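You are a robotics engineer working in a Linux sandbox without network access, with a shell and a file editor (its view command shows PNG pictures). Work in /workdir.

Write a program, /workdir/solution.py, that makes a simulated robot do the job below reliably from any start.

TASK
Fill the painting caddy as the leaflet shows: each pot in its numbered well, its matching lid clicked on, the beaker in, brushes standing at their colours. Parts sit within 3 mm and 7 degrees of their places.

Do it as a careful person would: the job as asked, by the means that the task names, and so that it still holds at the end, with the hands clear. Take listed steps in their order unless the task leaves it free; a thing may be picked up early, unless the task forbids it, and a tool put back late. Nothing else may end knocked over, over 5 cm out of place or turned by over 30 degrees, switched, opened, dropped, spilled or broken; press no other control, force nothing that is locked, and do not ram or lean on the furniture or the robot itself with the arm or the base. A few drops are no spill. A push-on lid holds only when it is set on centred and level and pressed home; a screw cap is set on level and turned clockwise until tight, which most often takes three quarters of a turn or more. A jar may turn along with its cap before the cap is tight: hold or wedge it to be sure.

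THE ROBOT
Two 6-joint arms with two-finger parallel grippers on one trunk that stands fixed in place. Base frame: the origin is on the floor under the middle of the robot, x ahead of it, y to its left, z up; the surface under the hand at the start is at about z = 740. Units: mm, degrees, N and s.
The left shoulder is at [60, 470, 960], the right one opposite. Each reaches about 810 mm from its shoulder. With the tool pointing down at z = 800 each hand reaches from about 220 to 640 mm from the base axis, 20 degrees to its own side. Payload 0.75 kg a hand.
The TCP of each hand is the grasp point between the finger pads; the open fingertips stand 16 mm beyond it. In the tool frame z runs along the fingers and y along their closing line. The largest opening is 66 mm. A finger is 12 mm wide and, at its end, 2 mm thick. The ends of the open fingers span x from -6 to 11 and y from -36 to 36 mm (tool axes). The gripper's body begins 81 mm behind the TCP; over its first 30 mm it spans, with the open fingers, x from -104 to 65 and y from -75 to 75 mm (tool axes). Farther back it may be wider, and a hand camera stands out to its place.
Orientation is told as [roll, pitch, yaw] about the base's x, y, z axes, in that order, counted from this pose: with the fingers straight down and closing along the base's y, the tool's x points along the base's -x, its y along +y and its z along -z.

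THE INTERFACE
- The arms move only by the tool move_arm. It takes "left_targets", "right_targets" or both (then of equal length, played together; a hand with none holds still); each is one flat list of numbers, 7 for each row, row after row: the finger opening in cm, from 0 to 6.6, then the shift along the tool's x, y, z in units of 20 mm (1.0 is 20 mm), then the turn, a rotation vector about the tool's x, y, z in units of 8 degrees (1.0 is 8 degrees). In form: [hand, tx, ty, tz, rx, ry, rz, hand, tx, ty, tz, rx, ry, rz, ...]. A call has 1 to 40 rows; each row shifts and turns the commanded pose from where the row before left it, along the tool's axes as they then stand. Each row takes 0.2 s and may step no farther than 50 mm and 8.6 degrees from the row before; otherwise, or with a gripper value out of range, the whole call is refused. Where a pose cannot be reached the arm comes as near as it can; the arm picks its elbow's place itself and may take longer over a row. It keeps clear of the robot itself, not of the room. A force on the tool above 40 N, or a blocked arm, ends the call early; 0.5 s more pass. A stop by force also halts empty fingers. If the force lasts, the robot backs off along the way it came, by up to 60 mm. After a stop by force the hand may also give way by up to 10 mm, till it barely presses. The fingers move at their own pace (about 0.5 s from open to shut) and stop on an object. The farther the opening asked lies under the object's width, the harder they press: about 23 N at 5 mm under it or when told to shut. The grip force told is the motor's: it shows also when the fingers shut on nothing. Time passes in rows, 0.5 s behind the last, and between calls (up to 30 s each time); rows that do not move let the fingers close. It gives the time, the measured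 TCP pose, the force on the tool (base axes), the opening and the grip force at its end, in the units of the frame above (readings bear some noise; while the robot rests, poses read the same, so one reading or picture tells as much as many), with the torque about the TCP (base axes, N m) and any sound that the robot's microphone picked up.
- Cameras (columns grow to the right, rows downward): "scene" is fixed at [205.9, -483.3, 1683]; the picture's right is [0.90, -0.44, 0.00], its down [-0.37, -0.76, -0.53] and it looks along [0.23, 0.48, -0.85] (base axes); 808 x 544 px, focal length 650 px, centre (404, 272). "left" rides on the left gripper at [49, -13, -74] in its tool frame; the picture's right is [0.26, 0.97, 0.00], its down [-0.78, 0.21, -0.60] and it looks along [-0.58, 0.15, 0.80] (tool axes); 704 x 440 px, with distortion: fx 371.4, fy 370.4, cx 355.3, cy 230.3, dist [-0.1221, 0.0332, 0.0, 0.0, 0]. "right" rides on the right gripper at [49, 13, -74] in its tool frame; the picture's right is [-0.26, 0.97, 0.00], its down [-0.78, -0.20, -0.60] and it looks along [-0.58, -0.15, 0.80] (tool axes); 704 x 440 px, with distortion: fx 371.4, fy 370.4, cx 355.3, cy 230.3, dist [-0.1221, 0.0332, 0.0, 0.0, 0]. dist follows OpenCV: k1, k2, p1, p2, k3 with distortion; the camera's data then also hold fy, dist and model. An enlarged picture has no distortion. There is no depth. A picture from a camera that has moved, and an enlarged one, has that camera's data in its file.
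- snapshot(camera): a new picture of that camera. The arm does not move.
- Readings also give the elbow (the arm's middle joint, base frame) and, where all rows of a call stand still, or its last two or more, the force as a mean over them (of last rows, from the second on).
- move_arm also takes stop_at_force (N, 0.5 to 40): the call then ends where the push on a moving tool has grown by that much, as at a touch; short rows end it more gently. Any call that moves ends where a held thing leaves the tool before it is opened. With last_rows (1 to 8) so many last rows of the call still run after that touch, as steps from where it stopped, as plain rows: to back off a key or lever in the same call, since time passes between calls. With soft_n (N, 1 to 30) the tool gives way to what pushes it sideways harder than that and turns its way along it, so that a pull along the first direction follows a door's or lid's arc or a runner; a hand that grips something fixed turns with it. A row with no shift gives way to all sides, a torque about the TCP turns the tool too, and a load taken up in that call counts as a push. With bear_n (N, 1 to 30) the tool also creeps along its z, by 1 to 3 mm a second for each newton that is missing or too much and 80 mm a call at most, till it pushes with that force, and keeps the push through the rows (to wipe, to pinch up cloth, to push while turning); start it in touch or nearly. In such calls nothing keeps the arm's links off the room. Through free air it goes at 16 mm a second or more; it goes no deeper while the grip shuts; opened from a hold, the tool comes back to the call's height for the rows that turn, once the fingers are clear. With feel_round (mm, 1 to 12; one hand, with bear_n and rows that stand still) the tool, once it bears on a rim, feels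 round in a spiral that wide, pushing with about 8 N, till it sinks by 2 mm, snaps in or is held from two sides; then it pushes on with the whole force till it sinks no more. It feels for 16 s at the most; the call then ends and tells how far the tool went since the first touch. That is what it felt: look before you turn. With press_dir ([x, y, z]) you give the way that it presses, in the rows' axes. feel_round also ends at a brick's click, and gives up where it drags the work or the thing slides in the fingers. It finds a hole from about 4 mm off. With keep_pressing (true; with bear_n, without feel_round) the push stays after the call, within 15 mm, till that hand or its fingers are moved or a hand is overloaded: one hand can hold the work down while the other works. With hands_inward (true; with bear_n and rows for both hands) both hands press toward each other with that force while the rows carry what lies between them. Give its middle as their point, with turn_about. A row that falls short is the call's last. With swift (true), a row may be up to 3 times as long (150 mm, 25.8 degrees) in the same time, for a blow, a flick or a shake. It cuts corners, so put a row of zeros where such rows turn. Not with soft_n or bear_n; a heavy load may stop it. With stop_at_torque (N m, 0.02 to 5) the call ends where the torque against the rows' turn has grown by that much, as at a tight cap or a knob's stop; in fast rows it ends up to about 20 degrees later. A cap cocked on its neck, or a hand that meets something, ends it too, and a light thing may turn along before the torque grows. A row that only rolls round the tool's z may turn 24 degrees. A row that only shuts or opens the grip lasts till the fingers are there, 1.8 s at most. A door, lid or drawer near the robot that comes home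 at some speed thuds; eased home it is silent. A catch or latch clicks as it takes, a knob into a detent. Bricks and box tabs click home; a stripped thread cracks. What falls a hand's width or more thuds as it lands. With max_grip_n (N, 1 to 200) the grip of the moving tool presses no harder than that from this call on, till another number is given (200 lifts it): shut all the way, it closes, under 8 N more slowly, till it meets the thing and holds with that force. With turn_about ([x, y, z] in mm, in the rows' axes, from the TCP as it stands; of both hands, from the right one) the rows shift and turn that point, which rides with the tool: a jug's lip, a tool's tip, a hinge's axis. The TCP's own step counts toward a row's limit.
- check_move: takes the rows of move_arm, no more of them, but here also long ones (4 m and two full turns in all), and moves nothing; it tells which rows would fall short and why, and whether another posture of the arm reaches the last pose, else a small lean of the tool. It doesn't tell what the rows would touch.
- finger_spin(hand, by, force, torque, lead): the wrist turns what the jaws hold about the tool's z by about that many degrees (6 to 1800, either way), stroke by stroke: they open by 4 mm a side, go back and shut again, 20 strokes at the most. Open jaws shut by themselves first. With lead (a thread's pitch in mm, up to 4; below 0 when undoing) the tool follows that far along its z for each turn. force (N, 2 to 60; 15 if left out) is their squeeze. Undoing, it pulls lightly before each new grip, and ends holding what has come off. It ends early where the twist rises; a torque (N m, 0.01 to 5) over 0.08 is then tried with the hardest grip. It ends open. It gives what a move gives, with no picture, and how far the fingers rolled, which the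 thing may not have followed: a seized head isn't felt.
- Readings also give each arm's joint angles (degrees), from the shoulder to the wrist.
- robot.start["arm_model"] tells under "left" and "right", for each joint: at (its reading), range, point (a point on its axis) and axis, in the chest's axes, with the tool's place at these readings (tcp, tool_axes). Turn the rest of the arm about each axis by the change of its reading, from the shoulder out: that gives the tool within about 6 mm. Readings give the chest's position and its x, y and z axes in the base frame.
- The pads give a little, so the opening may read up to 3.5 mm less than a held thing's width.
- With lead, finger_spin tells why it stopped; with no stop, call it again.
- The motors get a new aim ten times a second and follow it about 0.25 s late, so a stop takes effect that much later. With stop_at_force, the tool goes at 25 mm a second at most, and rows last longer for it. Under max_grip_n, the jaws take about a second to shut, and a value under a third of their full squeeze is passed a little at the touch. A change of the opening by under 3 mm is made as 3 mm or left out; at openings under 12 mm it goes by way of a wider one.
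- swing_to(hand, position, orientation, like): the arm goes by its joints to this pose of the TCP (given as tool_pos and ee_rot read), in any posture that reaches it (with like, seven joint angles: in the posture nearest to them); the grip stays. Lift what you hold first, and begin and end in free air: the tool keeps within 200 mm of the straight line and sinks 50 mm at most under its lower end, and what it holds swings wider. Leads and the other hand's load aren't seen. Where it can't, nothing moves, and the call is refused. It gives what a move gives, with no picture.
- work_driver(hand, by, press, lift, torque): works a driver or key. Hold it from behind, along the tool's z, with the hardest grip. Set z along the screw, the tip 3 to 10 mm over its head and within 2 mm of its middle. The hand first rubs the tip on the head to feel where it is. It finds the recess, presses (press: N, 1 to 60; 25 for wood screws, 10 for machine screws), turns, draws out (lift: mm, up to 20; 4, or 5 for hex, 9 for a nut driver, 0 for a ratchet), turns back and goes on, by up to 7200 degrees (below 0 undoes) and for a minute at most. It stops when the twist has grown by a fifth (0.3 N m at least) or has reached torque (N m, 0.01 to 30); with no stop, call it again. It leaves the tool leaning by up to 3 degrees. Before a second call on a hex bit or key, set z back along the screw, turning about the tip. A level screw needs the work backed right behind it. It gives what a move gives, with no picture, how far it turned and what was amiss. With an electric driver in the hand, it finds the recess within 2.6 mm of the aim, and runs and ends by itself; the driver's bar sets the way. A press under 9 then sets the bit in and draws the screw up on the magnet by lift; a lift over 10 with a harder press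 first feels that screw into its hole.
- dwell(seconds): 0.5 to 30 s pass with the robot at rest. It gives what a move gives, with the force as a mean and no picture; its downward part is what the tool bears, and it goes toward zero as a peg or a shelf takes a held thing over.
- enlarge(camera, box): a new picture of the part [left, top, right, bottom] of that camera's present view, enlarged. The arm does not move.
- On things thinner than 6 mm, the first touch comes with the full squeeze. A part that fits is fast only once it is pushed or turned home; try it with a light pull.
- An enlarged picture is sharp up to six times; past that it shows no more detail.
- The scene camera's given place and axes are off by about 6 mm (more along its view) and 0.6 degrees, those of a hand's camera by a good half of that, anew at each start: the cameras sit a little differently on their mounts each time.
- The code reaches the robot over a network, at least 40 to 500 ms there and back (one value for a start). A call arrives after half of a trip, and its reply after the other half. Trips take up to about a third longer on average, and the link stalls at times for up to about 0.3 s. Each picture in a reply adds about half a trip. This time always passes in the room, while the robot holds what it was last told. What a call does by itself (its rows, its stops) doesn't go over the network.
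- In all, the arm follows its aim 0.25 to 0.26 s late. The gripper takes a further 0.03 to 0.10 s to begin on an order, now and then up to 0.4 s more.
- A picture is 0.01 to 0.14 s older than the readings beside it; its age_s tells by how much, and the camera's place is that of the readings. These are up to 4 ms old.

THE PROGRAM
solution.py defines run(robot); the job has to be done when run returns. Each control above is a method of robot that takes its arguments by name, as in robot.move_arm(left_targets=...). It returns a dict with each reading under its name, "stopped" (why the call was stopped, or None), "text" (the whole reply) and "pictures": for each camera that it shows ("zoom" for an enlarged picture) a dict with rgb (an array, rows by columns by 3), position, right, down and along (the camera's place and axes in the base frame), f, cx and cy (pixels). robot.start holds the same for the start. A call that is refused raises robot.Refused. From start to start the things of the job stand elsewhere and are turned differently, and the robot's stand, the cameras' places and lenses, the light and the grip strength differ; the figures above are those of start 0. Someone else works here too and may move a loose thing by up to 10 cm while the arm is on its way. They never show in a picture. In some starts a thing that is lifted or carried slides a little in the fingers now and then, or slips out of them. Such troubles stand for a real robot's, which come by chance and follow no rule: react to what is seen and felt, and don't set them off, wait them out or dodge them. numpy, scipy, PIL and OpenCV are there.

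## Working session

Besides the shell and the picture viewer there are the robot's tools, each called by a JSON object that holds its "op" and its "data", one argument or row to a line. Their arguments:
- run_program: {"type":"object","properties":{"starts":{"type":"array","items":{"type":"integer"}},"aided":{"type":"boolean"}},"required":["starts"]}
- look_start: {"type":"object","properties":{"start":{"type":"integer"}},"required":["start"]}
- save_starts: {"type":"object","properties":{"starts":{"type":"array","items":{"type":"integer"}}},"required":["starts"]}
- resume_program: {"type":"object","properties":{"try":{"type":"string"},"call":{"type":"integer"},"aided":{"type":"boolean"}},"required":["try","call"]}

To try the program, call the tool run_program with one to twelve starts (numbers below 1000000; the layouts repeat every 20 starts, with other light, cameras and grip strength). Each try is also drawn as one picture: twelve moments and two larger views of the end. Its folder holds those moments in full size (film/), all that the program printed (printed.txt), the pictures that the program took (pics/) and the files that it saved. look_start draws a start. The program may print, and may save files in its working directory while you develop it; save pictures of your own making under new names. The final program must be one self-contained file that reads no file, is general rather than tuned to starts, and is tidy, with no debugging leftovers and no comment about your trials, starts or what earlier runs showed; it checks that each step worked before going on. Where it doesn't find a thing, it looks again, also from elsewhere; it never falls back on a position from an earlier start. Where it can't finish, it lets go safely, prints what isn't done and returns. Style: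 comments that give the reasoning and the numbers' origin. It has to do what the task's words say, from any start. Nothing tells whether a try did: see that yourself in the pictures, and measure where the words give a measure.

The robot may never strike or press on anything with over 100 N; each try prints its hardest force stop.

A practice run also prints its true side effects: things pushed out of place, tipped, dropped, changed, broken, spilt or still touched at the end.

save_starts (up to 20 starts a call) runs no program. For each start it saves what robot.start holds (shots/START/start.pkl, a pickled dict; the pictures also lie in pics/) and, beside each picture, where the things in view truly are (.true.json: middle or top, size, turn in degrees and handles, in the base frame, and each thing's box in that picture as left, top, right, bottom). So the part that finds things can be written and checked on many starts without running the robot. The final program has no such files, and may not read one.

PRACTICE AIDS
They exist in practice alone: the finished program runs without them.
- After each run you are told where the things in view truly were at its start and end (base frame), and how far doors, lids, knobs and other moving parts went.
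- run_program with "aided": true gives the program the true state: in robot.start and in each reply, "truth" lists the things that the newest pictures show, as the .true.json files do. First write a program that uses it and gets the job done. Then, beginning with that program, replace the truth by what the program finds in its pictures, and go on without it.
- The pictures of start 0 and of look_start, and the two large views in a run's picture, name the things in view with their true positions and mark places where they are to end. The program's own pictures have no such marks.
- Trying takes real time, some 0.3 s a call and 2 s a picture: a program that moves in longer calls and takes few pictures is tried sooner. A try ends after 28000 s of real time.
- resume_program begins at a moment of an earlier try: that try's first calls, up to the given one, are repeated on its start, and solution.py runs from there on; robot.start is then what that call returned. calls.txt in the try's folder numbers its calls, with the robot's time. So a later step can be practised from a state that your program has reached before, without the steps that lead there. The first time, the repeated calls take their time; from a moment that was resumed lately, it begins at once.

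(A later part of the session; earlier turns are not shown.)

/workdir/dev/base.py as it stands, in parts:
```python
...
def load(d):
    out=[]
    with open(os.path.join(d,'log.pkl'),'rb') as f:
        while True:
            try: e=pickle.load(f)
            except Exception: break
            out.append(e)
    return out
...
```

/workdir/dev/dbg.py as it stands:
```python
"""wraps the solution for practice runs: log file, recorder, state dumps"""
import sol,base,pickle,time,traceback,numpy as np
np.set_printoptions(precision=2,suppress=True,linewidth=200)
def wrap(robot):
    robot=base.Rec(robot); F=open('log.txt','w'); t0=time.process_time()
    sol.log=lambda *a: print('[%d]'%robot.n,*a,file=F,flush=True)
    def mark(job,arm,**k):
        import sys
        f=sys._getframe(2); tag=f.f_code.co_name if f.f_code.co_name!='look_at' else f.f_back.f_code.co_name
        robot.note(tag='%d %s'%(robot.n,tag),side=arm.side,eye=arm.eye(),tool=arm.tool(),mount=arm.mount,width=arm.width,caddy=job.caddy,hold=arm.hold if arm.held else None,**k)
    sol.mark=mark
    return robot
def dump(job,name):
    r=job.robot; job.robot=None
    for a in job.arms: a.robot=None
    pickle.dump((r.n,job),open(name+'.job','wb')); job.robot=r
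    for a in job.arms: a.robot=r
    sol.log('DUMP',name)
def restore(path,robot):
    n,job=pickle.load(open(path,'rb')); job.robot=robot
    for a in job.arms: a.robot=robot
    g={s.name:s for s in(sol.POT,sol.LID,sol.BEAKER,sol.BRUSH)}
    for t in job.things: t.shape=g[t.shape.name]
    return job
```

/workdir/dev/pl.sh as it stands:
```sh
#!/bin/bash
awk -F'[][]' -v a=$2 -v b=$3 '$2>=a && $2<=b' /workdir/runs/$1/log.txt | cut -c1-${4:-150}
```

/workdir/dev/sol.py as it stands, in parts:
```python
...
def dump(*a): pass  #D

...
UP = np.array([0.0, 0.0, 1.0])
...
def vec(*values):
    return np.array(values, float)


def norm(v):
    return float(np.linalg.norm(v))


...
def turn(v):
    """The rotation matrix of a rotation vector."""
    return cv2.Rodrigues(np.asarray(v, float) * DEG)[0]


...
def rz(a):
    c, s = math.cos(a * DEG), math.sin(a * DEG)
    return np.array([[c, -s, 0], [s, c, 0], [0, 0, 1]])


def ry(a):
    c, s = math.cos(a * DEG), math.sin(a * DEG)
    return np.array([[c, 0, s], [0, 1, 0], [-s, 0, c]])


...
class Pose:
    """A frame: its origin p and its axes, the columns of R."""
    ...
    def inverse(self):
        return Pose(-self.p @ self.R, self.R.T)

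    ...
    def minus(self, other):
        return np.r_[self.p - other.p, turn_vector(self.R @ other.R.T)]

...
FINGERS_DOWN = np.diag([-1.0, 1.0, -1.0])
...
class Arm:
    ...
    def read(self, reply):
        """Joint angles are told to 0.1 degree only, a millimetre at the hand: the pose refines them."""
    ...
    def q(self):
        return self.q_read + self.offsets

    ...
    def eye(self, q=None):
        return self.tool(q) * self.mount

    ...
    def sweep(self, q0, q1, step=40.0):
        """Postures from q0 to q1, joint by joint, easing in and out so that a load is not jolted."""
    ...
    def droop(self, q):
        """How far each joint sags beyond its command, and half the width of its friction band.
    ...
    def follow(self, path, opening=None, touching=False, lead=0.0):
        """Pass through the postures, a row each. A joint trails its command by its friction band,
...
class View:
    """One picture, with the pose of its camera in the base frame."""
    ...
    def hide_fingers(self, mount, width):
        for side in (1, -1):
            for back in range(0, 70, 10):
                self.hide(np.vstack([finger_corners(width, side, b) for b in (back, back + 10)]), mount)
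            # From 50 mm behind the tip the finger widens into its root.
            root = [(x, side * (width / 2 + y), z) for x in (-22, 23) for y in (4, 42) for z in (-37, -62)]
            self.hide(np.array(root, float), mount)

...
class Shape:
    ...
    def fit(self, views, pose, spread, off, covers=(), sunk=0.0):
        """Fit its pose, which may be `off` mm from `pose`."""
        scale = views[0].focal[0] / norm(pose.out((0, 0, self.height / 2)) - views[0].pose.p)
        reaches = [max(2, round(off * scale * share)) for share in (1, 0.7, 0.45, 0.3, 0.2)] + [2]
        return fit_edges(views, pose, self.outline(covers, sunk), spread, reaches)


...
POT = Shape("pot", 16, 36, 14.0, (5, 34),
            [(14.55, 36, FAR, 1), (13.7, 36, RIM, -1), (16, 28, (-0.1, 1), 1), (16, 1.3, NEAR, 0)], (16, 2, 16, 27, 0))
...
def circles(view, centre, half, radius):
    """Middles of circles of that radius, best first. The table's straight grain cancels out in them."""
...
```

View /workdir/tmp/m.png

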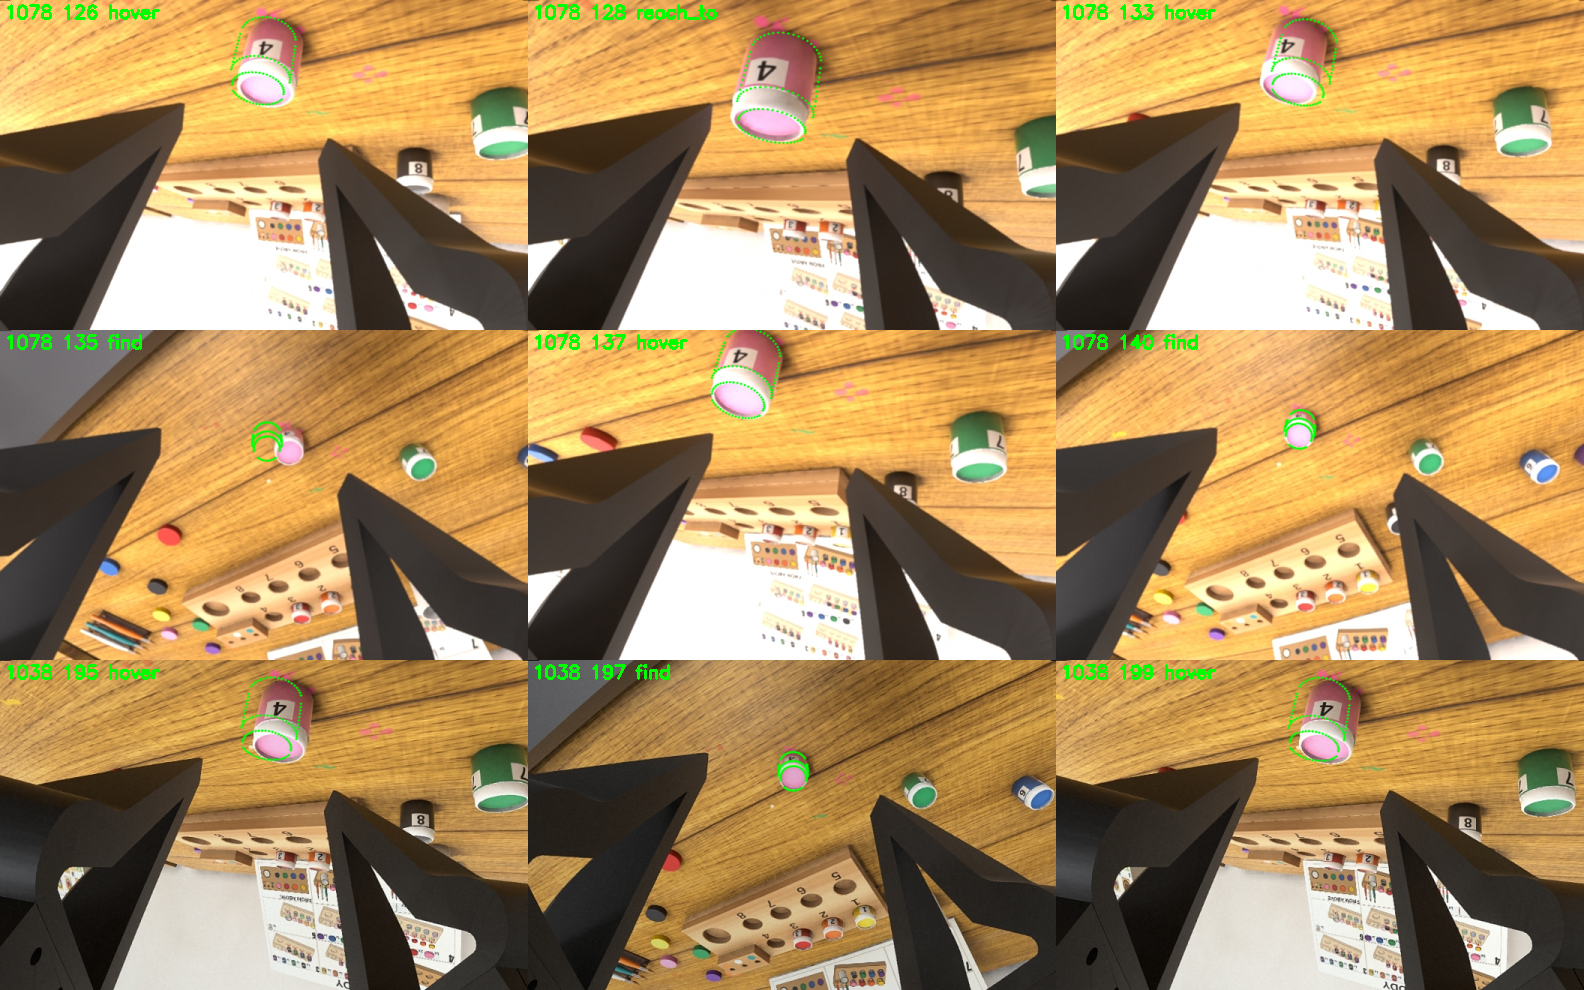

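```bash
cd /workdir/dev; cat > t18.py <<'EOF'
import base,sys,numpy as np
np.set_printoptions(precision=1,suppress=True,linewidth=220)
L=[e for e in base.load('../runs/'+sys.argv[1]) if e[0]!='note']; side=sys.argv[4] if len(sys.argv)>4 else 'left'
for i in range(int(sys.argv[2]),int(sys.argv[3])+1):
    n,k,r=L[i]; p=r['pictures'].get(side)
    print(i,n,len(k.get(side+'_targets',[]))//7,r.get('clock'),r.get(side+'_joint angles'),r.get(side+'_tool_pos'),r.get(side+'_wrist_force'),'' if not p else (p.get('age_s'),np.array(p['position'])))
print(r['text'])
EOF
python3 t18.py 023_start1078 124 144; python3 t18.py 023_start1038 194 199 | head -7
```

```text
124 snapshot 0 None None None None (0.136, array([518.8, 186.2, 888.8]))
125 move_arm 13 240.1 [38.7, 0.5, 0.0, 150.6, 0.7, -4.5, 5.9] [307.4, 272.5, 829.6] [5.6, -2.8, -4.3] 
126 snapshot 0 None None None None (0.137, array([233.7, 307.1, 865.8]))
127 move_arm 6 243.1 [38.2, 11.7, 0.0, 146.8, 3.7, -11.8, 3.0] [327.8, 262.3, 795.4] [-5.1, 1.6, 3.3] 
128 snapshot 0 None None None None (0.133, array([253.3, 295.8, 831.8]))
129 move_arm 1 244.9 [38.2, 11.7, 0.0, 146.7, 4.1, -11.8, 2.8] [328.4, 262.7, 795.6] [1.6, -1.1, -2.0] 
130 move_arm 1 246.3 [38.2, 11.7, 0.0, 146.7, 2.4, -11.5, 4.1] [327.2, 262.0, 795.4] [-1.1, -2.4, -4.2] 
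131 move_arm 6 248.5 [38.9, -4.3, 0.0, 151.8, 4.0, -0.9, 3.3] [299.9, 276.9, 843.8] [5.3, -4.9, -4.6] 
132 move_arm 2 249.9 [37.4, 0.2, 0.0, 151.1, 0.0, -4.3, 6.2] [309.1, 279.9, 829.1] [-4.1, 4.3, 3.6] 
133 snapshot 0 None None None None (0.124, array([235. , 312.9, 865.9]))
134 move_arm 9 253.4 [42.3, -10.0, 0.0, 117.8, 4.3, 74.9, 2.3] [259.5, 268.8, 975.5] [0.2, 1.1, -5.2] 
135 snapshot 0 None None None None (0.117, array([ 220. ,  289.8, 1053.7]))
136 move_arm 9 257.1 [34.6, -0.3, 0.0, 150.0, 0.3, -2.6, 5.9] [321.1, 289.6, 833.2] [1.6, -1.8, 3.0] 
137 snapshot 0 None None None None (0.138, array([245.4, 319.1, 870. ]))
138 move_arm 9 259.1 [35.2, -0.4, 0.0, 149.6, 5.9, -0.3, 0.2] [316.7, 288.9, 831.7] [-3.0, -0.4, -6.2] 
139 move_arm 9 261.9 [38.7, -9.7, 0.0, 116.9, 3.9, 74.9, 3.5] [276.4, 279.9, 977.9] [0.2, 1.4, -5.5] 
140 snapshot 0 None None None None (0.113, array([ 234.3,  297.9, 1054.6]))
141 move_arm 9 265.7 [38.2, 0.6, 0.0, 150.7, 1.0, -5.0, 5.3] [309.8, 274.1, 829.9] [2.9, -0.5, 3.8] 
142 snapshot 0 None None None None (0.114, array([235.4, 308.5, 865.6]))
143 move_arm 6 268.7 [38.3, 11.3, 0.0, 146.5, 3.5, -11.4, 3.0] [329.3, 260.8, 798.6] [-4.9, 2.6, 3.1] 
144 snapshot 0 None None None None (0.123, array([255. , 294.2, 834.2]))
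taken
194 move_arm 8 302.0 [39.1, 0.3, 0.0, 152.9, 3.9, -8.8, 2.5] [303.9, 274.3, 829.5] [5.0, -3.4, -5.2] 
195 snapshot 0 None None None None (0.125, array([228.7, 310.3, 862.4]))
196 move_arm 9 304.6 [42.0, -9.1, 0.0, 118.6, 4.0, 73.2, 3.0] [263.0, 269.1, 966.2] [0.0, 1.8, -4.9] 
197 snapshot 0 None None None None (0.121, array([ 222.5,  289.6, 1043.7]))
198 move_arm 9 307.4 [38.3, 0.8, 0.0, 152.7, 3.3, -8.8, 3.5] [306.8, 277.3, 827.8] [2.7, 0.6, 4.4] 
199 snapshot 0 None None None None (0.109, array([231.5, 311.7, 861.1]))
taken
```

```bash
cd /workdir/dev; cat > t19.py <<'EOF'
import base,sys,glob,numpy as np,pickle
from sol import *
np.set_printoptions(precision=1,suppress=True,linewidth=220)
def tool(r,s):
    a,b,c=r[s+'_ee_rot']; return Pose(r[s+'_tool_pos'],rz(c)@ry(b)@turn((a,0,0))@FINGERS_DOWN)
def cam(p): 
    u,_,v=np.linalg.svd(np.array([p['right'],p['down'],p['along']]).T); return Pose(p['position'],u@v)
rows=[]
for d in sorted(glob.glob('../runs/023_*')):
    L=[e for e in base.load(d) if e[0]!='note']; r0=L[0][2]
    M={s:tool(r0,s).inverse()*cam(r0['pictures'][s]) for s in('left','right')}; last=r0
    for i,(n,k,r) in enumerate(L):
        if n=='move_arm': last=r
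        if n=='snapshot':
            s=k['camera']; e=cam(r['pictures'][s]).minus(tool(last,s)*M[s])
            rows.append((norm(e[:3]),norm(e[3:]),d[-4:],i,s,e,last[s+'_joint angles']))
pickle.dump(rows,open('../tmp/mv.pkl','wb'))
print(len(rows),np.percentile([r[0] for r in rows],(50,90,95,99)),np.percentile([r[1] for r in rows],(50,90,95,99))*10)
for r in sorted(rows,key=lambda r:-r[1])[:45]: print(r[2],r[3],r[4][0],r[5],r[6])
print(r0['pictures']['left'].keys())
EOF
python3 t19.py
```

```text
2004 [0.6 1.  1.2 1.7] [0.9 1.4 1.7 4.4]
2018 593 r [ 0.6  0.5  8.8  0.3 -1.2  0. ] [15.7, 70.9, 0.0, 13.9, -1.7, 119.8, -3.3]
1078 782 r [ 2.  -0.2  4.5  0.4 -1.1 -0.1] [19.5, 69.7, 0.0, 17.5, -0.4, 116.2, 0.5]
2018 686 r [ 1.3  0.7  3.3  0.4 -1.   0. ] [19.8, 71.1, 0.0, 14.6, -0.2, 115.6, 0.8]
2018 581 r [ 1.4  0.5  3.8  0.3 -0.9  0.1] [15.4, 73.1, 0.0, 16.7, -1.9, 112.6, -3.7]
2018 587 r [ 0.9  0.2  4.4  0.3 -0.9 -0. ] [15.4, 70.5, 0.0, 15.7, -1.5, 113.5, -3.8]
1078 673 r [ 0.8 -0.1  3.6  0.2 -0.9  0. ] [15.4, 70.3, 0.0, 15.7, -1.6, 119.1, -3.5]
1078 776 r [ 0.7  0.1  3.7  0.2 -0.8 -0. ] [19.6, 69.8, 0.0, 17.3, -0.2, 112.7, 0.8]
2018 589 r [-1.5  0.2 -2.  -0.1  0.8  0. ] [15.5, 37.9, 0.0, 67.2, -0.7, 85.5, -1.4]
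2018 595 r [-1.1  0.  -2.3 -0.2  0.7 -0. ] [15.8, 37.6, 0.0, 67.4, -1.0, 86.2, -1.0]
1078 675 r [-2.3 -0.5 -1.3 -0.2  0.7 -0. ] [15.5, 37.1, 0.0, 69.6, -0.8, 83.7, -0.9]
2018 688 r [-1.2  0.1 -0.8 -0.2  0.7 -0. ] [20.9, 37.0, 0.0, 67.9, -0.9, 85.7, -1.0]
1078 784 r [-0.9 -0.7 -1.4 -0.3  0.6 -0.1] [20.5, 36.8, 0.0, 70.0, -1.0, 83.5, -0.5]
1078 149 l [ 0.7 -0.9  0.  -0.4 -0.   0.5] [37.1, 0.0, 0.0, 150.8, -1.5, -4.1, 7.8]
2018 680 r [ 0.   0.6  5.4  0.2 -0.5 -0. ] [19.7, 70.6, 0.0, 13.8, -0.1, 119.7, 1.1]
1078 679 r [ 0.9 -0.   1.5  0.1 -0.5 -0.1] [15.5, 71.2, 0.0, 13.9, -1.7, 119.6, -3.4]
2018 600 r [-0.6  0.2 -2.4 -0.1  0.5 -0. ] [15.1, 71.2, 0.0, 14.5, -1.7, 113.0, -4.1]
1078 681 r [-1.4 -0.4 -0.3 -0.2  0.5 -0. ] [15.4, 37.7, 0.0, 69.4, -0.9, 84.0, -1.1]
1038 781 r [-0.5 -0.1 -1.8 -0.1  0.5  0. ] [15.5, 69.6, 0.0, 13.4, -1.7, 120.2, -3.8]
1078 832 l [ 1.1 -0.9 -0.3 -0.3 -0.4  0. ] [43.2, 45.3, 0.0, 47.2, 4.3, 70.5, 2.8]
1065 662 r [-0.7 -0.5  0.1 -0.2 -0.4  0.2] [39.6, 36.2, 0.0, 78.2, -0.8, 6.7, -2.2]
1077 215 l [-0.2  0.4  0.  -0.3  0.1  0.3] [31.4, 13.1, 0.0, 126.2, -1.6, 11.0, 1.2]
1078 778 r [-1.4  0.1 -0.6 -0.2  0.4  0. ] [20.1, 37.0, 0.0, 70.1, -0.9, 84.2, -0.9]
1078 153 l [ 1.2  0.4 -1.   0.1 -0.3  0.2] [34.6, -0.2, 0.0, 150.4, 2.7, -3.1, 4.3]
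1078 694 r [ 1.   0.2  1.3  0.1 -0.4 -0.1] [15.2, 66.3, 0.0, 31.3, -2.2, 103.4, -4.0]
1078 687 r [-1.2 -0.5 -1.2 -0.2  0.2 -0.2] [15.3, 37.9, 0.0, 70.0, -0.8, 83.9, -1.4]
1079 21 r [ 0.8 -0.1 -0.6  0.2 -0.3  0. ] [42.9, 54.0, 0.0, 36.8, 1.7, 64.7, -0.9]
1065 620 r [-0.5 -0.7 -0.1 -0.2 -0.3  0.1] [41.5, 41.7, 0.0, 67.9, -1.5, 11.9, -1.3]
1078 685 r [ 0.6  0.3 -3.9  0.  -0.4 -0. ] [15.5, 70.2, 0.0, 14.6, -1.8, 119.7, -3.7]
1051 464 r [-0.2 -0.1 -0.7 -0.1 -0.3  0.2] [38.9, 22.6, 0.0, 112.3, -1.1, 27.3, -1.8]
1077 160 l [ 0.4 -0.4 -0.1 -0.2 -0.2  0.1] [28.4, 38.5, 0.0, 76.8, -1.3, 51.7, 0.7]
2018 117 l [ 0.9 -0.9  0.6  0.  -0.1  0.3] [38.4, 1.4, 0.0, 154.6, 2.6, -13.3, 4.1]
1038 775 r [ 0.5  0.2  0.5  0.  -0.3  0. ] [15.4, 72.0, 0.0, 20.5, -1.5, 110.4, -3.7]
2018 682 r [-0.8  0.  -0.2 -0.   0.3  0. ] [21.0, 37.9, 0.0, 67.7, -0.9, 86.6, -0.7]
1059 132 l [-0.4 -0.4 -0.1 -0.2  0.2  0.1] [31.4, 48.0, 0.0, 66.3, -23.2, 33.5, 38.9]
1078 133 l [ 0.3 -0.6 -0.  -0.1  0.1  0.3] [37.4, 0.2, 0.0, 151.1, 0.0, -4.3, 6.2]
1038 15 l [ 0.5  0.   0.3  0.1 -0.2 -0.1] [34.0, 21.6, 0.0, 104.0, 4.6, 27.5, 2.9]
1044 223 r [ 0.4  0.5 -0.7 -0.2 -0.1  0.2] [31.8, 33.5, 0.0, 91.7, 0.6, 37.2, 3.3]
1078 724 l [ 0.5 -0.5  1.  -0.2 -0.2  0. ] [39.2, 62.1, 0.0, 16.6, 3.9, 81.2, 3.4]
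1078 394 l [ 0.7 -0.9 -0.3 -0.2 -0.2 -0. ] [49.3, 40.5, 0.0, 80.1, 3.9, 38.6, 3.1]
1051 659 l [ 0.8 -0.1  3.5 -0.1 -0.2 -0.2] [34.6, 56.2, 0.0, 19.9, 8.2, 85.5, -27.7]
2018 635 l [-0.1 -0.2 -0.6  0.1  0.2 -0. ] [38.5, 60.7, 0.0, 19.3, 3.9, 79.3, 3.3]
1077 366 l [-0.4  0.2  0.1 -0.2  0.1 -0.2] [50.8, 27.2, 0.0, 120.9, -1.0, -11.9, 0.7]
1077 427 l [-0.3  0.7 -0.1  0.1 -0.2 -0.2] [59.6, 31.6, 0.0, 97.2, -1.3, 27.7, 1.0]
2018 583 r [-0.8  0.3 -0.2 -0.1  0.2 -0. ] [16.0, 37.6, 0.0, 68.7, -0.9, 85.0, -1.3]
1078 137 l [ 0.2 -0.4 -0.3 -0.1  0.   0.2] [34.6, -0.3, 0.0, 150.0, 0.3, -2.6, 5.9]
dict_keys(['position', 'right', 'down', 'along', 'f', 'cx', 'cy', 'fy', 'dist', 'model', 'age_s', 'rgb'])
```

```bash
cd /workdir; cat > solution.py <<'EOF'
import numpy as np, cv2
np.set_printoptions(precision=1,suppress=True,linewidth=200)
def run(robot):
    ref=None
    def snap(tag):
        nonlocal ref
        p=robot.snapshot(camera='left')['pictures']['left']; g=np.float32(p['rgb'])[:150,200:500,1]
        if ref is None: ref=g
        s,_=cv2.phaseCorrelate(ref,g); print(tag,np.array(s),np.array(p['position']),np.array(p['along'])*100,p['age_s'])
    for i in range(6): snap('a')
    for i in range(4):
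        r=robot.dwell(seconds=0.5+0.13*i); print(r['left_joint angles'],r['left_tool_pos'],r['left_moment']); snap('b')
    r=robot.move_arm(left_targets=[6.6,0,0,0,0,0,0]); print(r['left_joint angles'],r['left_tool_pos'])
    for i in range(2): snap('c')
EOF
```

```text
(no output)
```

{"op": "resume_program", "data": {
  "try": "023_start1078",
  "call": 134
}}

```text
start 1078: the program ran to its end; ended at 270 s after 17 calls; force stops 0; side effects: none; picture: runs/024_start1078/film.png
truly, at the start (base frame, mm): painting caddy middle [556.0, 84.0, 764.0], turned -86.0 degrees; yellow paint pot middle [595.0, 429.0, 758.0], turned -90.0 degrees; orange paint pot middle [381.0, 420.0, 758.0], turned -91.0 degrees; red paint pot middle [613.0, 486.0, 758.0], turned -43.0 degrees; pink paint pot middle [332.0, 228.0, 758.0], turned -111.0 degrees; purple paint pot middle [513.0, 554.0, 758.0], turned -67.0 degrees; blue paint pot middle [495.0, 480.0, 758.0], turned -30.0 degrees; green paint pot middle [423.0, 347.0, 758.0], turned -132.0 degrees; black paint pot middle [501.0, 291.0, 758.0], turned -105.0 degrees; rinse beaker middle [653.0, 305.0, 775.0], turned -113.0 degrees; teal class brush middle [543.0, -341.0, 756.0], turned -72.0 degrees; white class brush middle [557.0, -383.0, 756.0], turned -72.0 degrees; orange class brush middle [530.0, -298.0, 756.0], turned -72.0 degrees; yellow pot lid middle [526.0, -179.0, 745.0], turned -93.0 degrees; orange pot lid middle [685.0, -116.0, 745.0], turned -93.0 degrees; red pot lid middle [371.0, -2.0, 745.0], turned -107.0 degrees
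truly, at the end (base frame, mm): painting caddy middle [556.0, 84.0, 764.0], turned -86.0 degrees; yellow paint pot middle [590.0, 214.0, 774.0], turned -95.0 degrees; orange paint pot middle [593.0, 158.0, 774.0], turned -128.0 degrees; red paint pot middle [597.0, 103.0, 774.0], turned -94.0 degrees; pink paint pot middle [332.0, 228.0, 758.0], turned -111.0 degrees; purple paint pot middle [513.0, 554.0, 758.0], turned -67.0 degrees; blue paint pot middle [495.0, 480.0, 758.0], turned -30.0 degrees; green paint pot middle [423.0, 347.0, 758.0], turned -132.0 degrees; black paint pot middle [501.0, 291.0, 758.0], turned -105.0 degrees; rinse beaker middle [653.0, 305.0, 775.0], turned -113.0 degrees; teal class brush middle [543.0, -341.0, 756.0], turned -72.0 degrees; white class brush middle [557.0, -383.0, 756.0], turned -72.0 degrees; orange class brush middle [530.0, -298.0, 756.0], turned -72.0 degrees; yellow pot lid middle [526.0, -179.0, 745.0], turned -93.0 degrees; orange pot lid middle [685.0, -116.0, 745.0], turned -93.0 degrees; red pot lid middle [371.0, -2.0, 745.0], turned -107.0 degrees
a [-0. -0.] [ 219.8  289.9 1053.6] [ 47.8 -26.  -83.9] 0.117
a [0.1 0.2] [ 220.5  290.4 1053.6] [ 48.3 -25.4 -83.8] 0.118
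a [0.4 0.3] [ 220.6  290.4 1053.7] [ 48.3 -25.4 -83.8] 0.129
a [0.6 0.3] [ 220.6  290.3 1053.9] [ 48.4 -25.5 -83.7] 0.14
a [0.5 0.3] [ 220.6  290.2 1054. ] [ 48.4 -25.5 -83.7] 0.12
a [0.8 0.2] [ 220.7  290.1 1054.1] [ 48.4 -25.5 -83.7] 0.134
[42.5, -10.1, 0.0, 117.4, 3.7, 75.3, 2.7] [260.9, 268.9, 977.6] [-0.09, -0.05, -0.11]
b [ 0.3 -0.2] [ 220.9  289.9 1054.5] [ 48.5 -25.6 -83.6] 0.13
[42.5, -10.1, 0.0, 117.3, 3.7, 75.3, 2.7] [261.0, 268.7, 978.0] [-0.09, -0.07, -0.04]
b [-0.  -0.3] [ 220.9  289.7 1054.8] [ 48.6 -25.7 -83.5] 0.136
[42.5, -10.1, 0.0, 117.2, 3.7, 75.3, 2.7] [261.2, 268.4, 978.4] [-0.08, 0.01, -0.07]
b [-0.2 -0.1] [ 220.9  289.6 1055.2] [ 48.6 -25.7 -83.5] 0.112
[42.5, -10.1, 0.0, 117.2, 3.7, 75.3, 2.7] [261.3, 268.2, 978.7] [-0.07, 0.0, -0.04]
b [-0.4 -0.2] [ 220.9  289.5 1055.5] [ 48.7 -25.8 -83.5] 0.111
[42.6, -10.1, 0.0, 117.2, 3.7, 75.3, 2.7] [261.3, 268.1, 978.9]
c [-0.1  0. ] [ 221.   289.4 1055.6] [ 48.7 -25.8 -83.4] 0.119
c [-0.3  0.1] [ 221.   289.3 1055.7] [ 48.7 -25.9 -83.4] 0.113
```

```bash
cd /workdir; cat > solution.py <<'EOF'
import sys; sys.path.insert(0,'/workdir/dev')
from sol import *
import dbg,pickle
np.set_printoptions(precision=1,suppress=True,linewidth=200)
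def run(robot):
    J=dbg.restore('/workdir/runs/023_start1078/red_pot.job',robot); arm=J.left; arm.read(robot.start); arm.command=arm.q_read-arm.droop(arm.q_read)[0]; arm.opening=66
    print(arm.offsets,arm.q_read,arm.q)
    c=vec(341,229.6,740)
    def snap(tag):
        v=View(robot.snapshot(camera='left')['pictures']['left'],arm.eye()); v.hide_fingers(arm.mount,arm.width)
        t=circles(v,c+36*UP,50,14)[0]; f=POT.fit([v],Pose(t-36*UP),(4,4,1,.2,.2,.01),2.5); print(tag,f.agree,f.pose.p-c,arm.q_read)
    snap('start'); q=arm.q.copy()
    for j in (0,3,5,4):
        for s in (1,-1,1):
            d=np.zeros(6); d[j]=8*s
            arm.follow(arm.sweep(arm.q,q+d)+arm.sweep(q+d,q)); snap('joint %d from %+d'%(j,s))
EOF
```

```text
(no output)
```

{"op": "resume_program", "data": {
  "try": "023_start1078",
  "call": 134
}}

```text
start 1078: the program ran to its end; ended at 296 s after 25 calls; force stops 0; side effects: none; picture: runs/025_start1078/film.png
truly, at the start (base frame, mm): painting caddy middle [556.0, 84.0, 764.0], turned -86.0 degrees; yellow paint pot middle [595.0, 429.0, 758.0], turned -90.0 degrees; orange paint pot middle [381.0, 420.0, 758.0], turned -91.0 degrees; red paint pot middle [613.0, 486.0, 758.0], turned -43.0 degrees; pink paint pot middle [332.0, 228.0, 758.0], turned -111.0 degrees; purple paint pot middle [513.0, 554.0, 758.0], turned -67.0 degrees; blue paint pot middle [495.0, 480.0, 758.0], turned -30.0 degrees; green paint pot middle [423.0, 347.0, 758.0], turned -132.0 degrees; black paint pot middle [501.0, 291.0, 758.0], turned -105.0 degrees; rinse beaker middle [653.0, 305.0, 775.0], turned -113.0 degrees; teal class brush middle [543.0, -341.0, 756.0], turned -72.0 degrees; white class brush middle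 [557.0, -383.0, 756.0], turned -72.0 degrees; orange class brush middle [530.0, -298.0, 756.0], turned -72.0 degrees; yellow pot lid middle [526.0, -179.0, 745.0], turned -93.0 degrees; orange pot lid middle [685.0, -116.0, 745.0], turned -93.0 degrees; red pot lid middle [371.0, -2.0, 745.0], turned -107.0 degrees
truly, at the end (base frame, mm): painting caddy middle [556.0, 84.0, 764.0], turned -86.0 degrees; yellow paint pot middle [590.0, 214.0, 774.0], turned -95.0 degrees; orange paint pot middle [593.0, 158.0, 774.0], turned -128.0 degrees; red paint pot middle [597.0, 103.0, 774.0], turned -94.0 degrees; pink paint pot middle [332.0, 228.0, 758.0], turned -111.0 degrees; purple paint pot middle [513.0, 554.0, 758.0], turned -67.0 degrees; blue paint pot middle [495.0, 480.0, 758.0], turned -30.0 degrees; green paint pot middle [423.0, 347.0, 758.0], turned -132.0 degrees; black paint pot middle [501.0, 291.0, 758.0], turned -105.0 degrees; rinse beaker middle [653.0, 305.0, 775.0], turned -113.0 degrees; teal class brush middle [543.0, -341.0, 756.0], turned -72.0 degrees; white class brush middle [557.0, -383.0, 756.0], turned -72.0 degrees; orange class brush middle [530.0, -298.0, 756.0], turned -72.0 degrees; yellow pot lid middle [526.0, -179.0, 745.0], turned -93.0 degrees; orange pot lid middle [685.0, -116.0, 745.0], turned -93.0 degrees; red pot lid middle [371.0, -2.0, 745.0], turned -107.0 degrees
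[-1.7  0.5 -0.6  4.  -2.6  3. ] [-42.3 -10.1 117.8  -4.3  74.9  -2.3] [-44.   -9.5 117.3  -0.3  72.3   0.7]
start 66 [16.6 17.9  0.1] [-42.3 -10.1 117.8  -4.3  74.9  -2.3]
joint 0 from +1 70 [0.3 0.2 0.3] [-42.5 -10.7 117.6  -4.   75.4  -3. ]
joint 0 from -1 83 [ 0.4 -0.4  0.1] [-42.8  -9.7 117.5  -3.8  74.9  -2.7]
joint 0 from +1 69 [ 0.9 -0.   0.2] [-42.4 -10.3 117.5  -4.3  75.   -2.2]
joint 3 from +1 87 [ 0.6 -0.3  0.2] [-42.5 -10.  117.7  -4.1  74.7  -2.3]
joint 3 from -1 75 [ 0.7 -0.3  0.2] [-42.1 -10.1 117.8  -4.2  75.1  -2.3]
joint 3 from +1 89 [0.4 0.1 0.2] [-42.3 -10.1 117.8  -4.5  74.9  -2.4]
joint 5 from +1 92 [0.5 0.  0.2] [-42.5 -10.  117.9  -4.1  75.   -1.8]
joint 5 from -1 90 [ 0.1 -0.   0.1] [-42.3  -9.9 117.8  -4.3  75.   -3. ]
joint 5 from +1 94 [ 0.6 -0.1  0.3] [-42.2 -10.2 117.8  -4.4  74.7  -1.9]
joint 4 from +1 83 [0.5 0.1 0.2] [-42.2  -9.9 117.8  -4.2  75.2  -2.3]
joint 4 from -1 74 [ 0.7 -0.1  0.1] [-42.4 -10.2 117.8  -4.2  75.1  -2.4]
joint 4 from +1 82 [ 0.7 -0.4  0.1] [-42.4 -10.1 117.8  -4.5  75.2  -2.4]
```

```bash
cd /workdir/dev; cat > st5.py <<'EOF'
import base,sys,glob,re,numpy as np,pickle,os
np.set_printoptions(precision=1,suppress=True,linewidth=220)
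rows=[]
for d in sorted(sum((glob.glob('../runs/%s_*'%a) for a in sys.argv[1:]),[])):
    E=base.load(d); L=[e for e in E if e[0]!='note']
    for l in open(d+'/log.txt'):
        m=re.match(r'\[(\d+)\]   (hover|close|caddy_in|pot) (\d+) (\d+) \[([^\]]*)\]',l)
        if not m: continue
        n=int(m[1]); 
        if L[n][0]!='snapshot' or L[n-1][0]!='move_arm': continue
        s=L[n][1]['camera']; q1=L[n-1][2][s+'_joint angles']; k=n-2
        if s+'_targets' not in L[n-1][1]: continue
        while L[k][0]=='snapshot': k-=1
        q0=L[k][2][s+'_joint angles']; e=np.array(m[5].split(),float)
        rows.append((m[2],d[-4:],n,s,int(m[3])/max(1,int(m[4])),np.hypot(e[0],e[1]),q0[5],q1[5],q0[4],q1[4],len(L[n-1][1][s+'_targets'])//7))
pickle.dump(rows,open('../tmp/st5.pkl','wb'))
for kind in('hover','close','caddy_in'):
    R=[r for r in rows if r[0]==kind]; print(kind,len(R))
    for name,f in(('end pitch',lambda r:abs(r[7])),('start pitch (end>20)',lambda r:abs(r[6]) if abs(r[7])>20 else -1)):
        print('  by',name)
        for a,b in((0,3),(3,6),(6,10),(10,15),(15,20),(20,30),(30,130)):
            S=[r for r in R if a<=f(r)<b]
            if S: print('    %3d-%3d n=%4d  poor=%3d  >2.5mm=%3d  err50/90'%(a,b,len(S),sum(r[4]<.6 for r in S),sum(r[5]>2.5 for r in S)),np.percentile([r[5] for r in S],(50,90)))
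print([r for r in rows if r[0] in('hover','close') and r[4]<.6 and r[1] not in('1038','1078')])
EOF
python3 st5.py 017 023
```

```text
hover 712
  by end pitch
      0-  3 n=  17  poor=  2  >2.5mm=  3  err50/90 [1.7 2.9]
      3-  6 n=  42  poor= 13  >2.5mm= 14  err50/90 [2.2 4.9]
      6- 10 n=  46  poor= 20  >2.5mm=  6  err50/90 [1.3 2.6]
     10- 15 n=  54  poor=  3  >2.5mm=  7  err50/90 [1.6 2.8]
     15- 20 n=  59  poor=  1  >2.5mm=  2  err50/90 [1.  1.6]
     20- 30 n= 134  poor=  3  >2.5mm= 12  err50/90 [1.  2.3]
     30-130 n= 360  poor= 13  >2.5mm= 32  err50/90 [1.  2.4]
  by start pitch (end>20)
      0-  3 n=   1  poor=  0  >2.5mm=  0  err50/90 [0.4 0.4]
     20- 30 n=  11  poor=  1  >2.5mm=  0  err50/90 [0.5 1.4]
     30-130 n= 482  poor= 15  >2.5mm= 44  err50/90 [1.  2.4]
close 654
  by end pitch
      0-  3 n=  20  poor=  0  >2.5mm=  0  err50/90 [0.5 0.8]
      3-  6 n=  22  poor=  0  >2.5mm=  1  err50/90 [0.4 1.4]
      6- 10 n=  26  poor=  0  >2.5mm=  0  err50/90 [0.3 0.8]
     10- 15 n=  64  poor= 11  >2.5mm=  0  err50/90 [0.3 0.9]
     15- 20 n=  73  poor=  4  >2.5mm=  1  err50/90 [0.3 0.6]
     20- 30 n= 147  poor=  2  >2.5mm=  0  err50/90 [0.3 0.6]
     30-130 n= 302  poor=  1  >2.5mm=  1  err50/90 [0.3 0.7]
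  by start pitch (end>20)
     10- 15 n=   2  poor=  0  >2.5mm=  0  err50/90 [0.5 0.6]
     15- 20 n=  10  poor=  0  >2.5mm=  0  err50/90 [0.2 0.5]
     20- 30 n=  92  poor=  2  >2.5mm=  0  err50/90 [0.3 0.6]
     30-130 n= 344  poor=  1  >2.5mm=  1  err50/90 [0.3 0.7]
caddy_in 1774
  by end pitch
     10- 15 n=   1  poor=  0  >2.5mm=  0  err50/90 [1. 1.]
     15- 20 n=   5  poor=  0  >2.5mm=  0  err50/90 [0.7 0.9]
     20- 30 n=  60  poor=  1  >2.5mm=  0  err50/90 [0.9 1.7]
     30-130 n=1708  poor=  6  >2.5mm=  8  err50/90 [0.6 1.5]
  by start pitch (end>20)
      0-  3 n=  15  poor=  0  >2.5mm=  0  err50/90 [0.6 1. ]
      3-  6 n=  22  poor=  0  >2.5mm=  0  err50/90 [0.8 1.5]
      6- 10 n=  28  poor=  0  >2.5mm=  0  err50/90 [0.7 1.5]
     10- 15 n=  46  poor=  0  >2.5mm=  0  err50/90 [0.7 1.6]
     15- 20 n=  60  poor=  0  >2.5mm=  0  err50/90 [0.8 1.6]
     20- 30 n= 139  poor=  1  >2.5mm=  0  err50/90 [0.7 1.6]
     30-130 n=1458  poor=  6  >2.5mm=  8  err50/90 [0.6 1.5]
[('hover', '2007', 397, 'left', 0.3013698630136986, np.float64(0.46754678910243835), 62.7, 12.3, -0.7, -0.6, 16), ('hover', '2014', 359, 'right', 0.352112676056338, np.float64(0.6726812023536856), 59.4, 45.4, 1.3, 1.8, 13), ('hover', '2015', 206, 'left', 0.23809523809523808, np.float64(1.458800877433243), 42.3, 12.1, 1.2, 0.0, 9), ('hover', '1000', 294, 'left', 0.3287671232876712, np.float64(1.1237882362794158), 58.2, 30.9, -0.9, -0.7, 17), ('hover', '1051', 538, 'right', 0.23943661971830985, np.float64(1.792344832893492), 59.3, 38.1, -1.0, -1.2, 14), ('close', '1065', 113, 'left', 0.2980769230769231, np.float64(0.21213203435596426), 17.4, 13.8, 3.6, 2.8, 6), ('hover', '1065', 118, 'left', 0.25961538461538464, np.float64(1.0965856099730655), 19.3, 18.2, 3.5, 3.5, 2), ('hover', '1077', 279, 'right',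 0.3783783783783784, np.float64(0.9835141076771599), 59.8, 21.0, 1.4, 1.1, 15), ('close', '1079', 246, 'left', 0.0970873786407767, np.float64(0.8802272433866155), 25.2, 20.1, 1.1, 1.0, 6), ('hover', '1079', 251, 'left', 0.1553398058252427, np.float64(2.1779348015953093), 27.0, 25.3, 1.3, 1.3, 2), ('close', '2018', 112, 'left', 0.21904761904761905, np.float64(2.21054291973714), -13.4, -18.5, 5.4, 2.1, 6), ('hover', '2018', 117, 'left', 0.2, np.float64(3.64156559737704), -9.0, -13.3, 3.1, 2.6, 2), ('close', '2018', 123, 'left', 0.20952380952380953, np.float64(1.6362457028209425), -13.5, -18.7, 4.3, 5.5, 6), ('hover', '2018', 581, 'right', 0.38571428571428573, np.float64(4.031600178589142), 85.4, 112.6, -1.0, -1.9, 6), ('hover', '2018', 587, 'right', 0.42028985507246375, np.float64(4.517842405396629), 89.7, 113.5, -0.9, -1.5, 7), ('close', '2018', 602, 'right', 0.3918918918918919, np.float64(1.717672844286711), 113.0, 91.4, -1.7, -1.5, 7), ('hover', '2018', 680, 'right', 0.5119047619047619, np.float64(1.4046351839534705), 90.4, 119.7, -0.9, -0.1, 7), ('hover', '2018', 686, 'right', 0.3611111111111111, np.float64(0.5800862004909271), 91.0, 115.6, -1.0, -0.2, 7)]
```

```bash
cd /workdir/dev; ./pl.sh 023_start1065 109 124 120; echo; ./pl.sh 023_start1079 242 258 120; echo; ./pl.sh 023_start1078 696 750 150
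```

```text
[109]   caddy_in 147 147 [-0.31  0.1  -0.27 -0.13 -0.04  0.12]
[109]   check orange pot 70 75 [ 0.26 -0.12  0.38 -0.17 -0.03 -0.  ] orange
[109] DUMP orange_pot
[109] ===== red pot
[111]   hover 95 104 [-0.2  -0.54 -0.95] red
[111] fetch red pot [  8.21  32.13 107.55   0.    12.32   0.  ] [-32.    54.07  58.9  -12.49  40.83  25.11]
[113]   close 31 104 [-0.15 -0.15  0.25  0.09  0.01 -0.  ] None
[113] TROUBLE the red pot is no longer before the fingers
[116] ===== red pot
[118]   hover 27 104 [ 1.08 -0.19  0.26] None
[120]   seen red pot [628.84 600.   740.22] 95 106 345 
[122]   hover 100 105 [ 0.39  0.04 -1.48] red
[122] fetch red pot [12.87 43.74 83.62  0.   24.63  0.  ] [-32.    54.07  58.9  -12.49  40.83  25.11]
[124]   close 99 104 [ 0.27 -0.14 -0.88 -0.1  -0.04  0.  ] red

[242]   caddy_in 121 130 [-1.35  1.34 -0.4   0.05  0.    0.19]
[242]   check purple pot 69 74 [ 1.07 -0.19  0.1  -0.15 -0.27  0.  ] purple
[242] DUMP purple_pot
[242] ===== blue pot
[244]   hover 100 103 [-0.39 -0.34  0.19] blue
[244] fetch blue pot [ -1.27  31.63 106.52   0.    17.85  -0.  ] [-28.29  46.11  73.53 -11.38  37.89  24.93]
[246]   close 10 103 [-0.88  0.02  0.38  0.    0.03 -0.  ] None
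[246] TROUBLE the blue pot is no longer before the fingers
[249] ===== blue pot
[251]   hover 16 103 [-1.95 -0.97  0.42] None
[253]   seen blue pot [648.67 461.15 740.12] 95 106 350 
[253]   seen green pot [505.4  377.5  740.04] 72 96 285 [1.03 0.19 0.07]
[255]   hover 99 103 [-0.47 -0.17  0.  ] blue
[255] fetch blue pot [-0.88 45.77 77.77  0.   32.46 -0.  ] [-28.29  46.11  73.53 -11.38  37.89  24.93]
[257]   close 98 102 [-0.16 -0.02 -0.3   0.01  0.02 -0.  ] blue

[700]   shut [0.54 0.42 0.99] 11.1
[703]   hold 35 41 0 0 [-0.33 -1.   -1.11  0.9  -0.44  0.  ] 11.4
[706]   caddy_in 144 176 [ 0.37 -0.71 -0.47 -0.13  0.08  0.19]
[708]   caddy_in 131 150 [-1.06 -0.46 -0.41 -0.   -0.13  0.02]
[708]   brush 128 147 [ 0.09 -4.73  0.71 -1.25  0.29 -0.  ] 0
[716]   ready [ 0.36 -0.06 -1.  ]
[717]   pushed 1 [-0.75 -1.67 -2.33] [-11.3  -6.2   4.6] 11.4 False
[718]   pushed 3 [ 0.18 -2.01  0.04] [-7.4 -4.8  7.3] 11.4 False
[724]   caddy_in 25 129 [ 0.19  0.42 -0.36 -0.02  0.06  0.3 ]
[726]   caddy_in 129 135 [-0.18 -0.32 -0.79  0.04  0.02  0.09]
[726]   check teal brush 24 79 [-0.6  -1.3   0.41 -0.23  0.97 -0.  ] teal
[728]   caddy_in 163 167 [-1.71 -0.34  0.15  0.16 -0.15  0.33]
[728]   check teal brush 39 78 [ 0.37 -1.21  0.23 -0.87 -0.3   0.  ] teal
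[728] TROUBLE the teal brush is not in its place
[731] ===== teal brush
[733]   caddy_in 121 127 [-0.05 -1.28 -0.35 -0.02  0.13  0.34]
[733]   check teal brush 36 79 [ 0.54 -1.55 -0.15  0.13  0.17  0.  ] teal
[735]   caddy_in 128 135 [-0.34 -0.22 -0.74  0.01  0.02  0.09]
[735]   check teal brush 27 79 [-0.51 -1.76  0.82  0.44  1.84 -0.  ] teal
[737]   caddy_in 135 138 [-0.41 -0.47 -0.58  0.03 -0.07  0.13]
[737]   check teal brush 57 79 [ 1.92 -0.81 -0.8   1.11  1.28 -0.  ] teal
[737] DUMP teal_brush
[737] ===== white brush
[740]   seen white brush [ 489.89 -409.27  757.31] 105 112 197 [ 0.96 -1.88  0.19]
[742]   hover 53 68 [ 0.09  0.08  0.06  0.01 -0.03  0.05]
[742] fetch white brush True [10.49 61.72 45.86 -1.88 87.31 -6.94] [ 32.36  55.7   70.59 -46.32 -28.18  37.12]
[744]   close 54 68 [-0.77 -0.25 -0.06 -0.   -0.    0.01] white
[748]   shut [-0.    1.05 -0.21] 11.4
```

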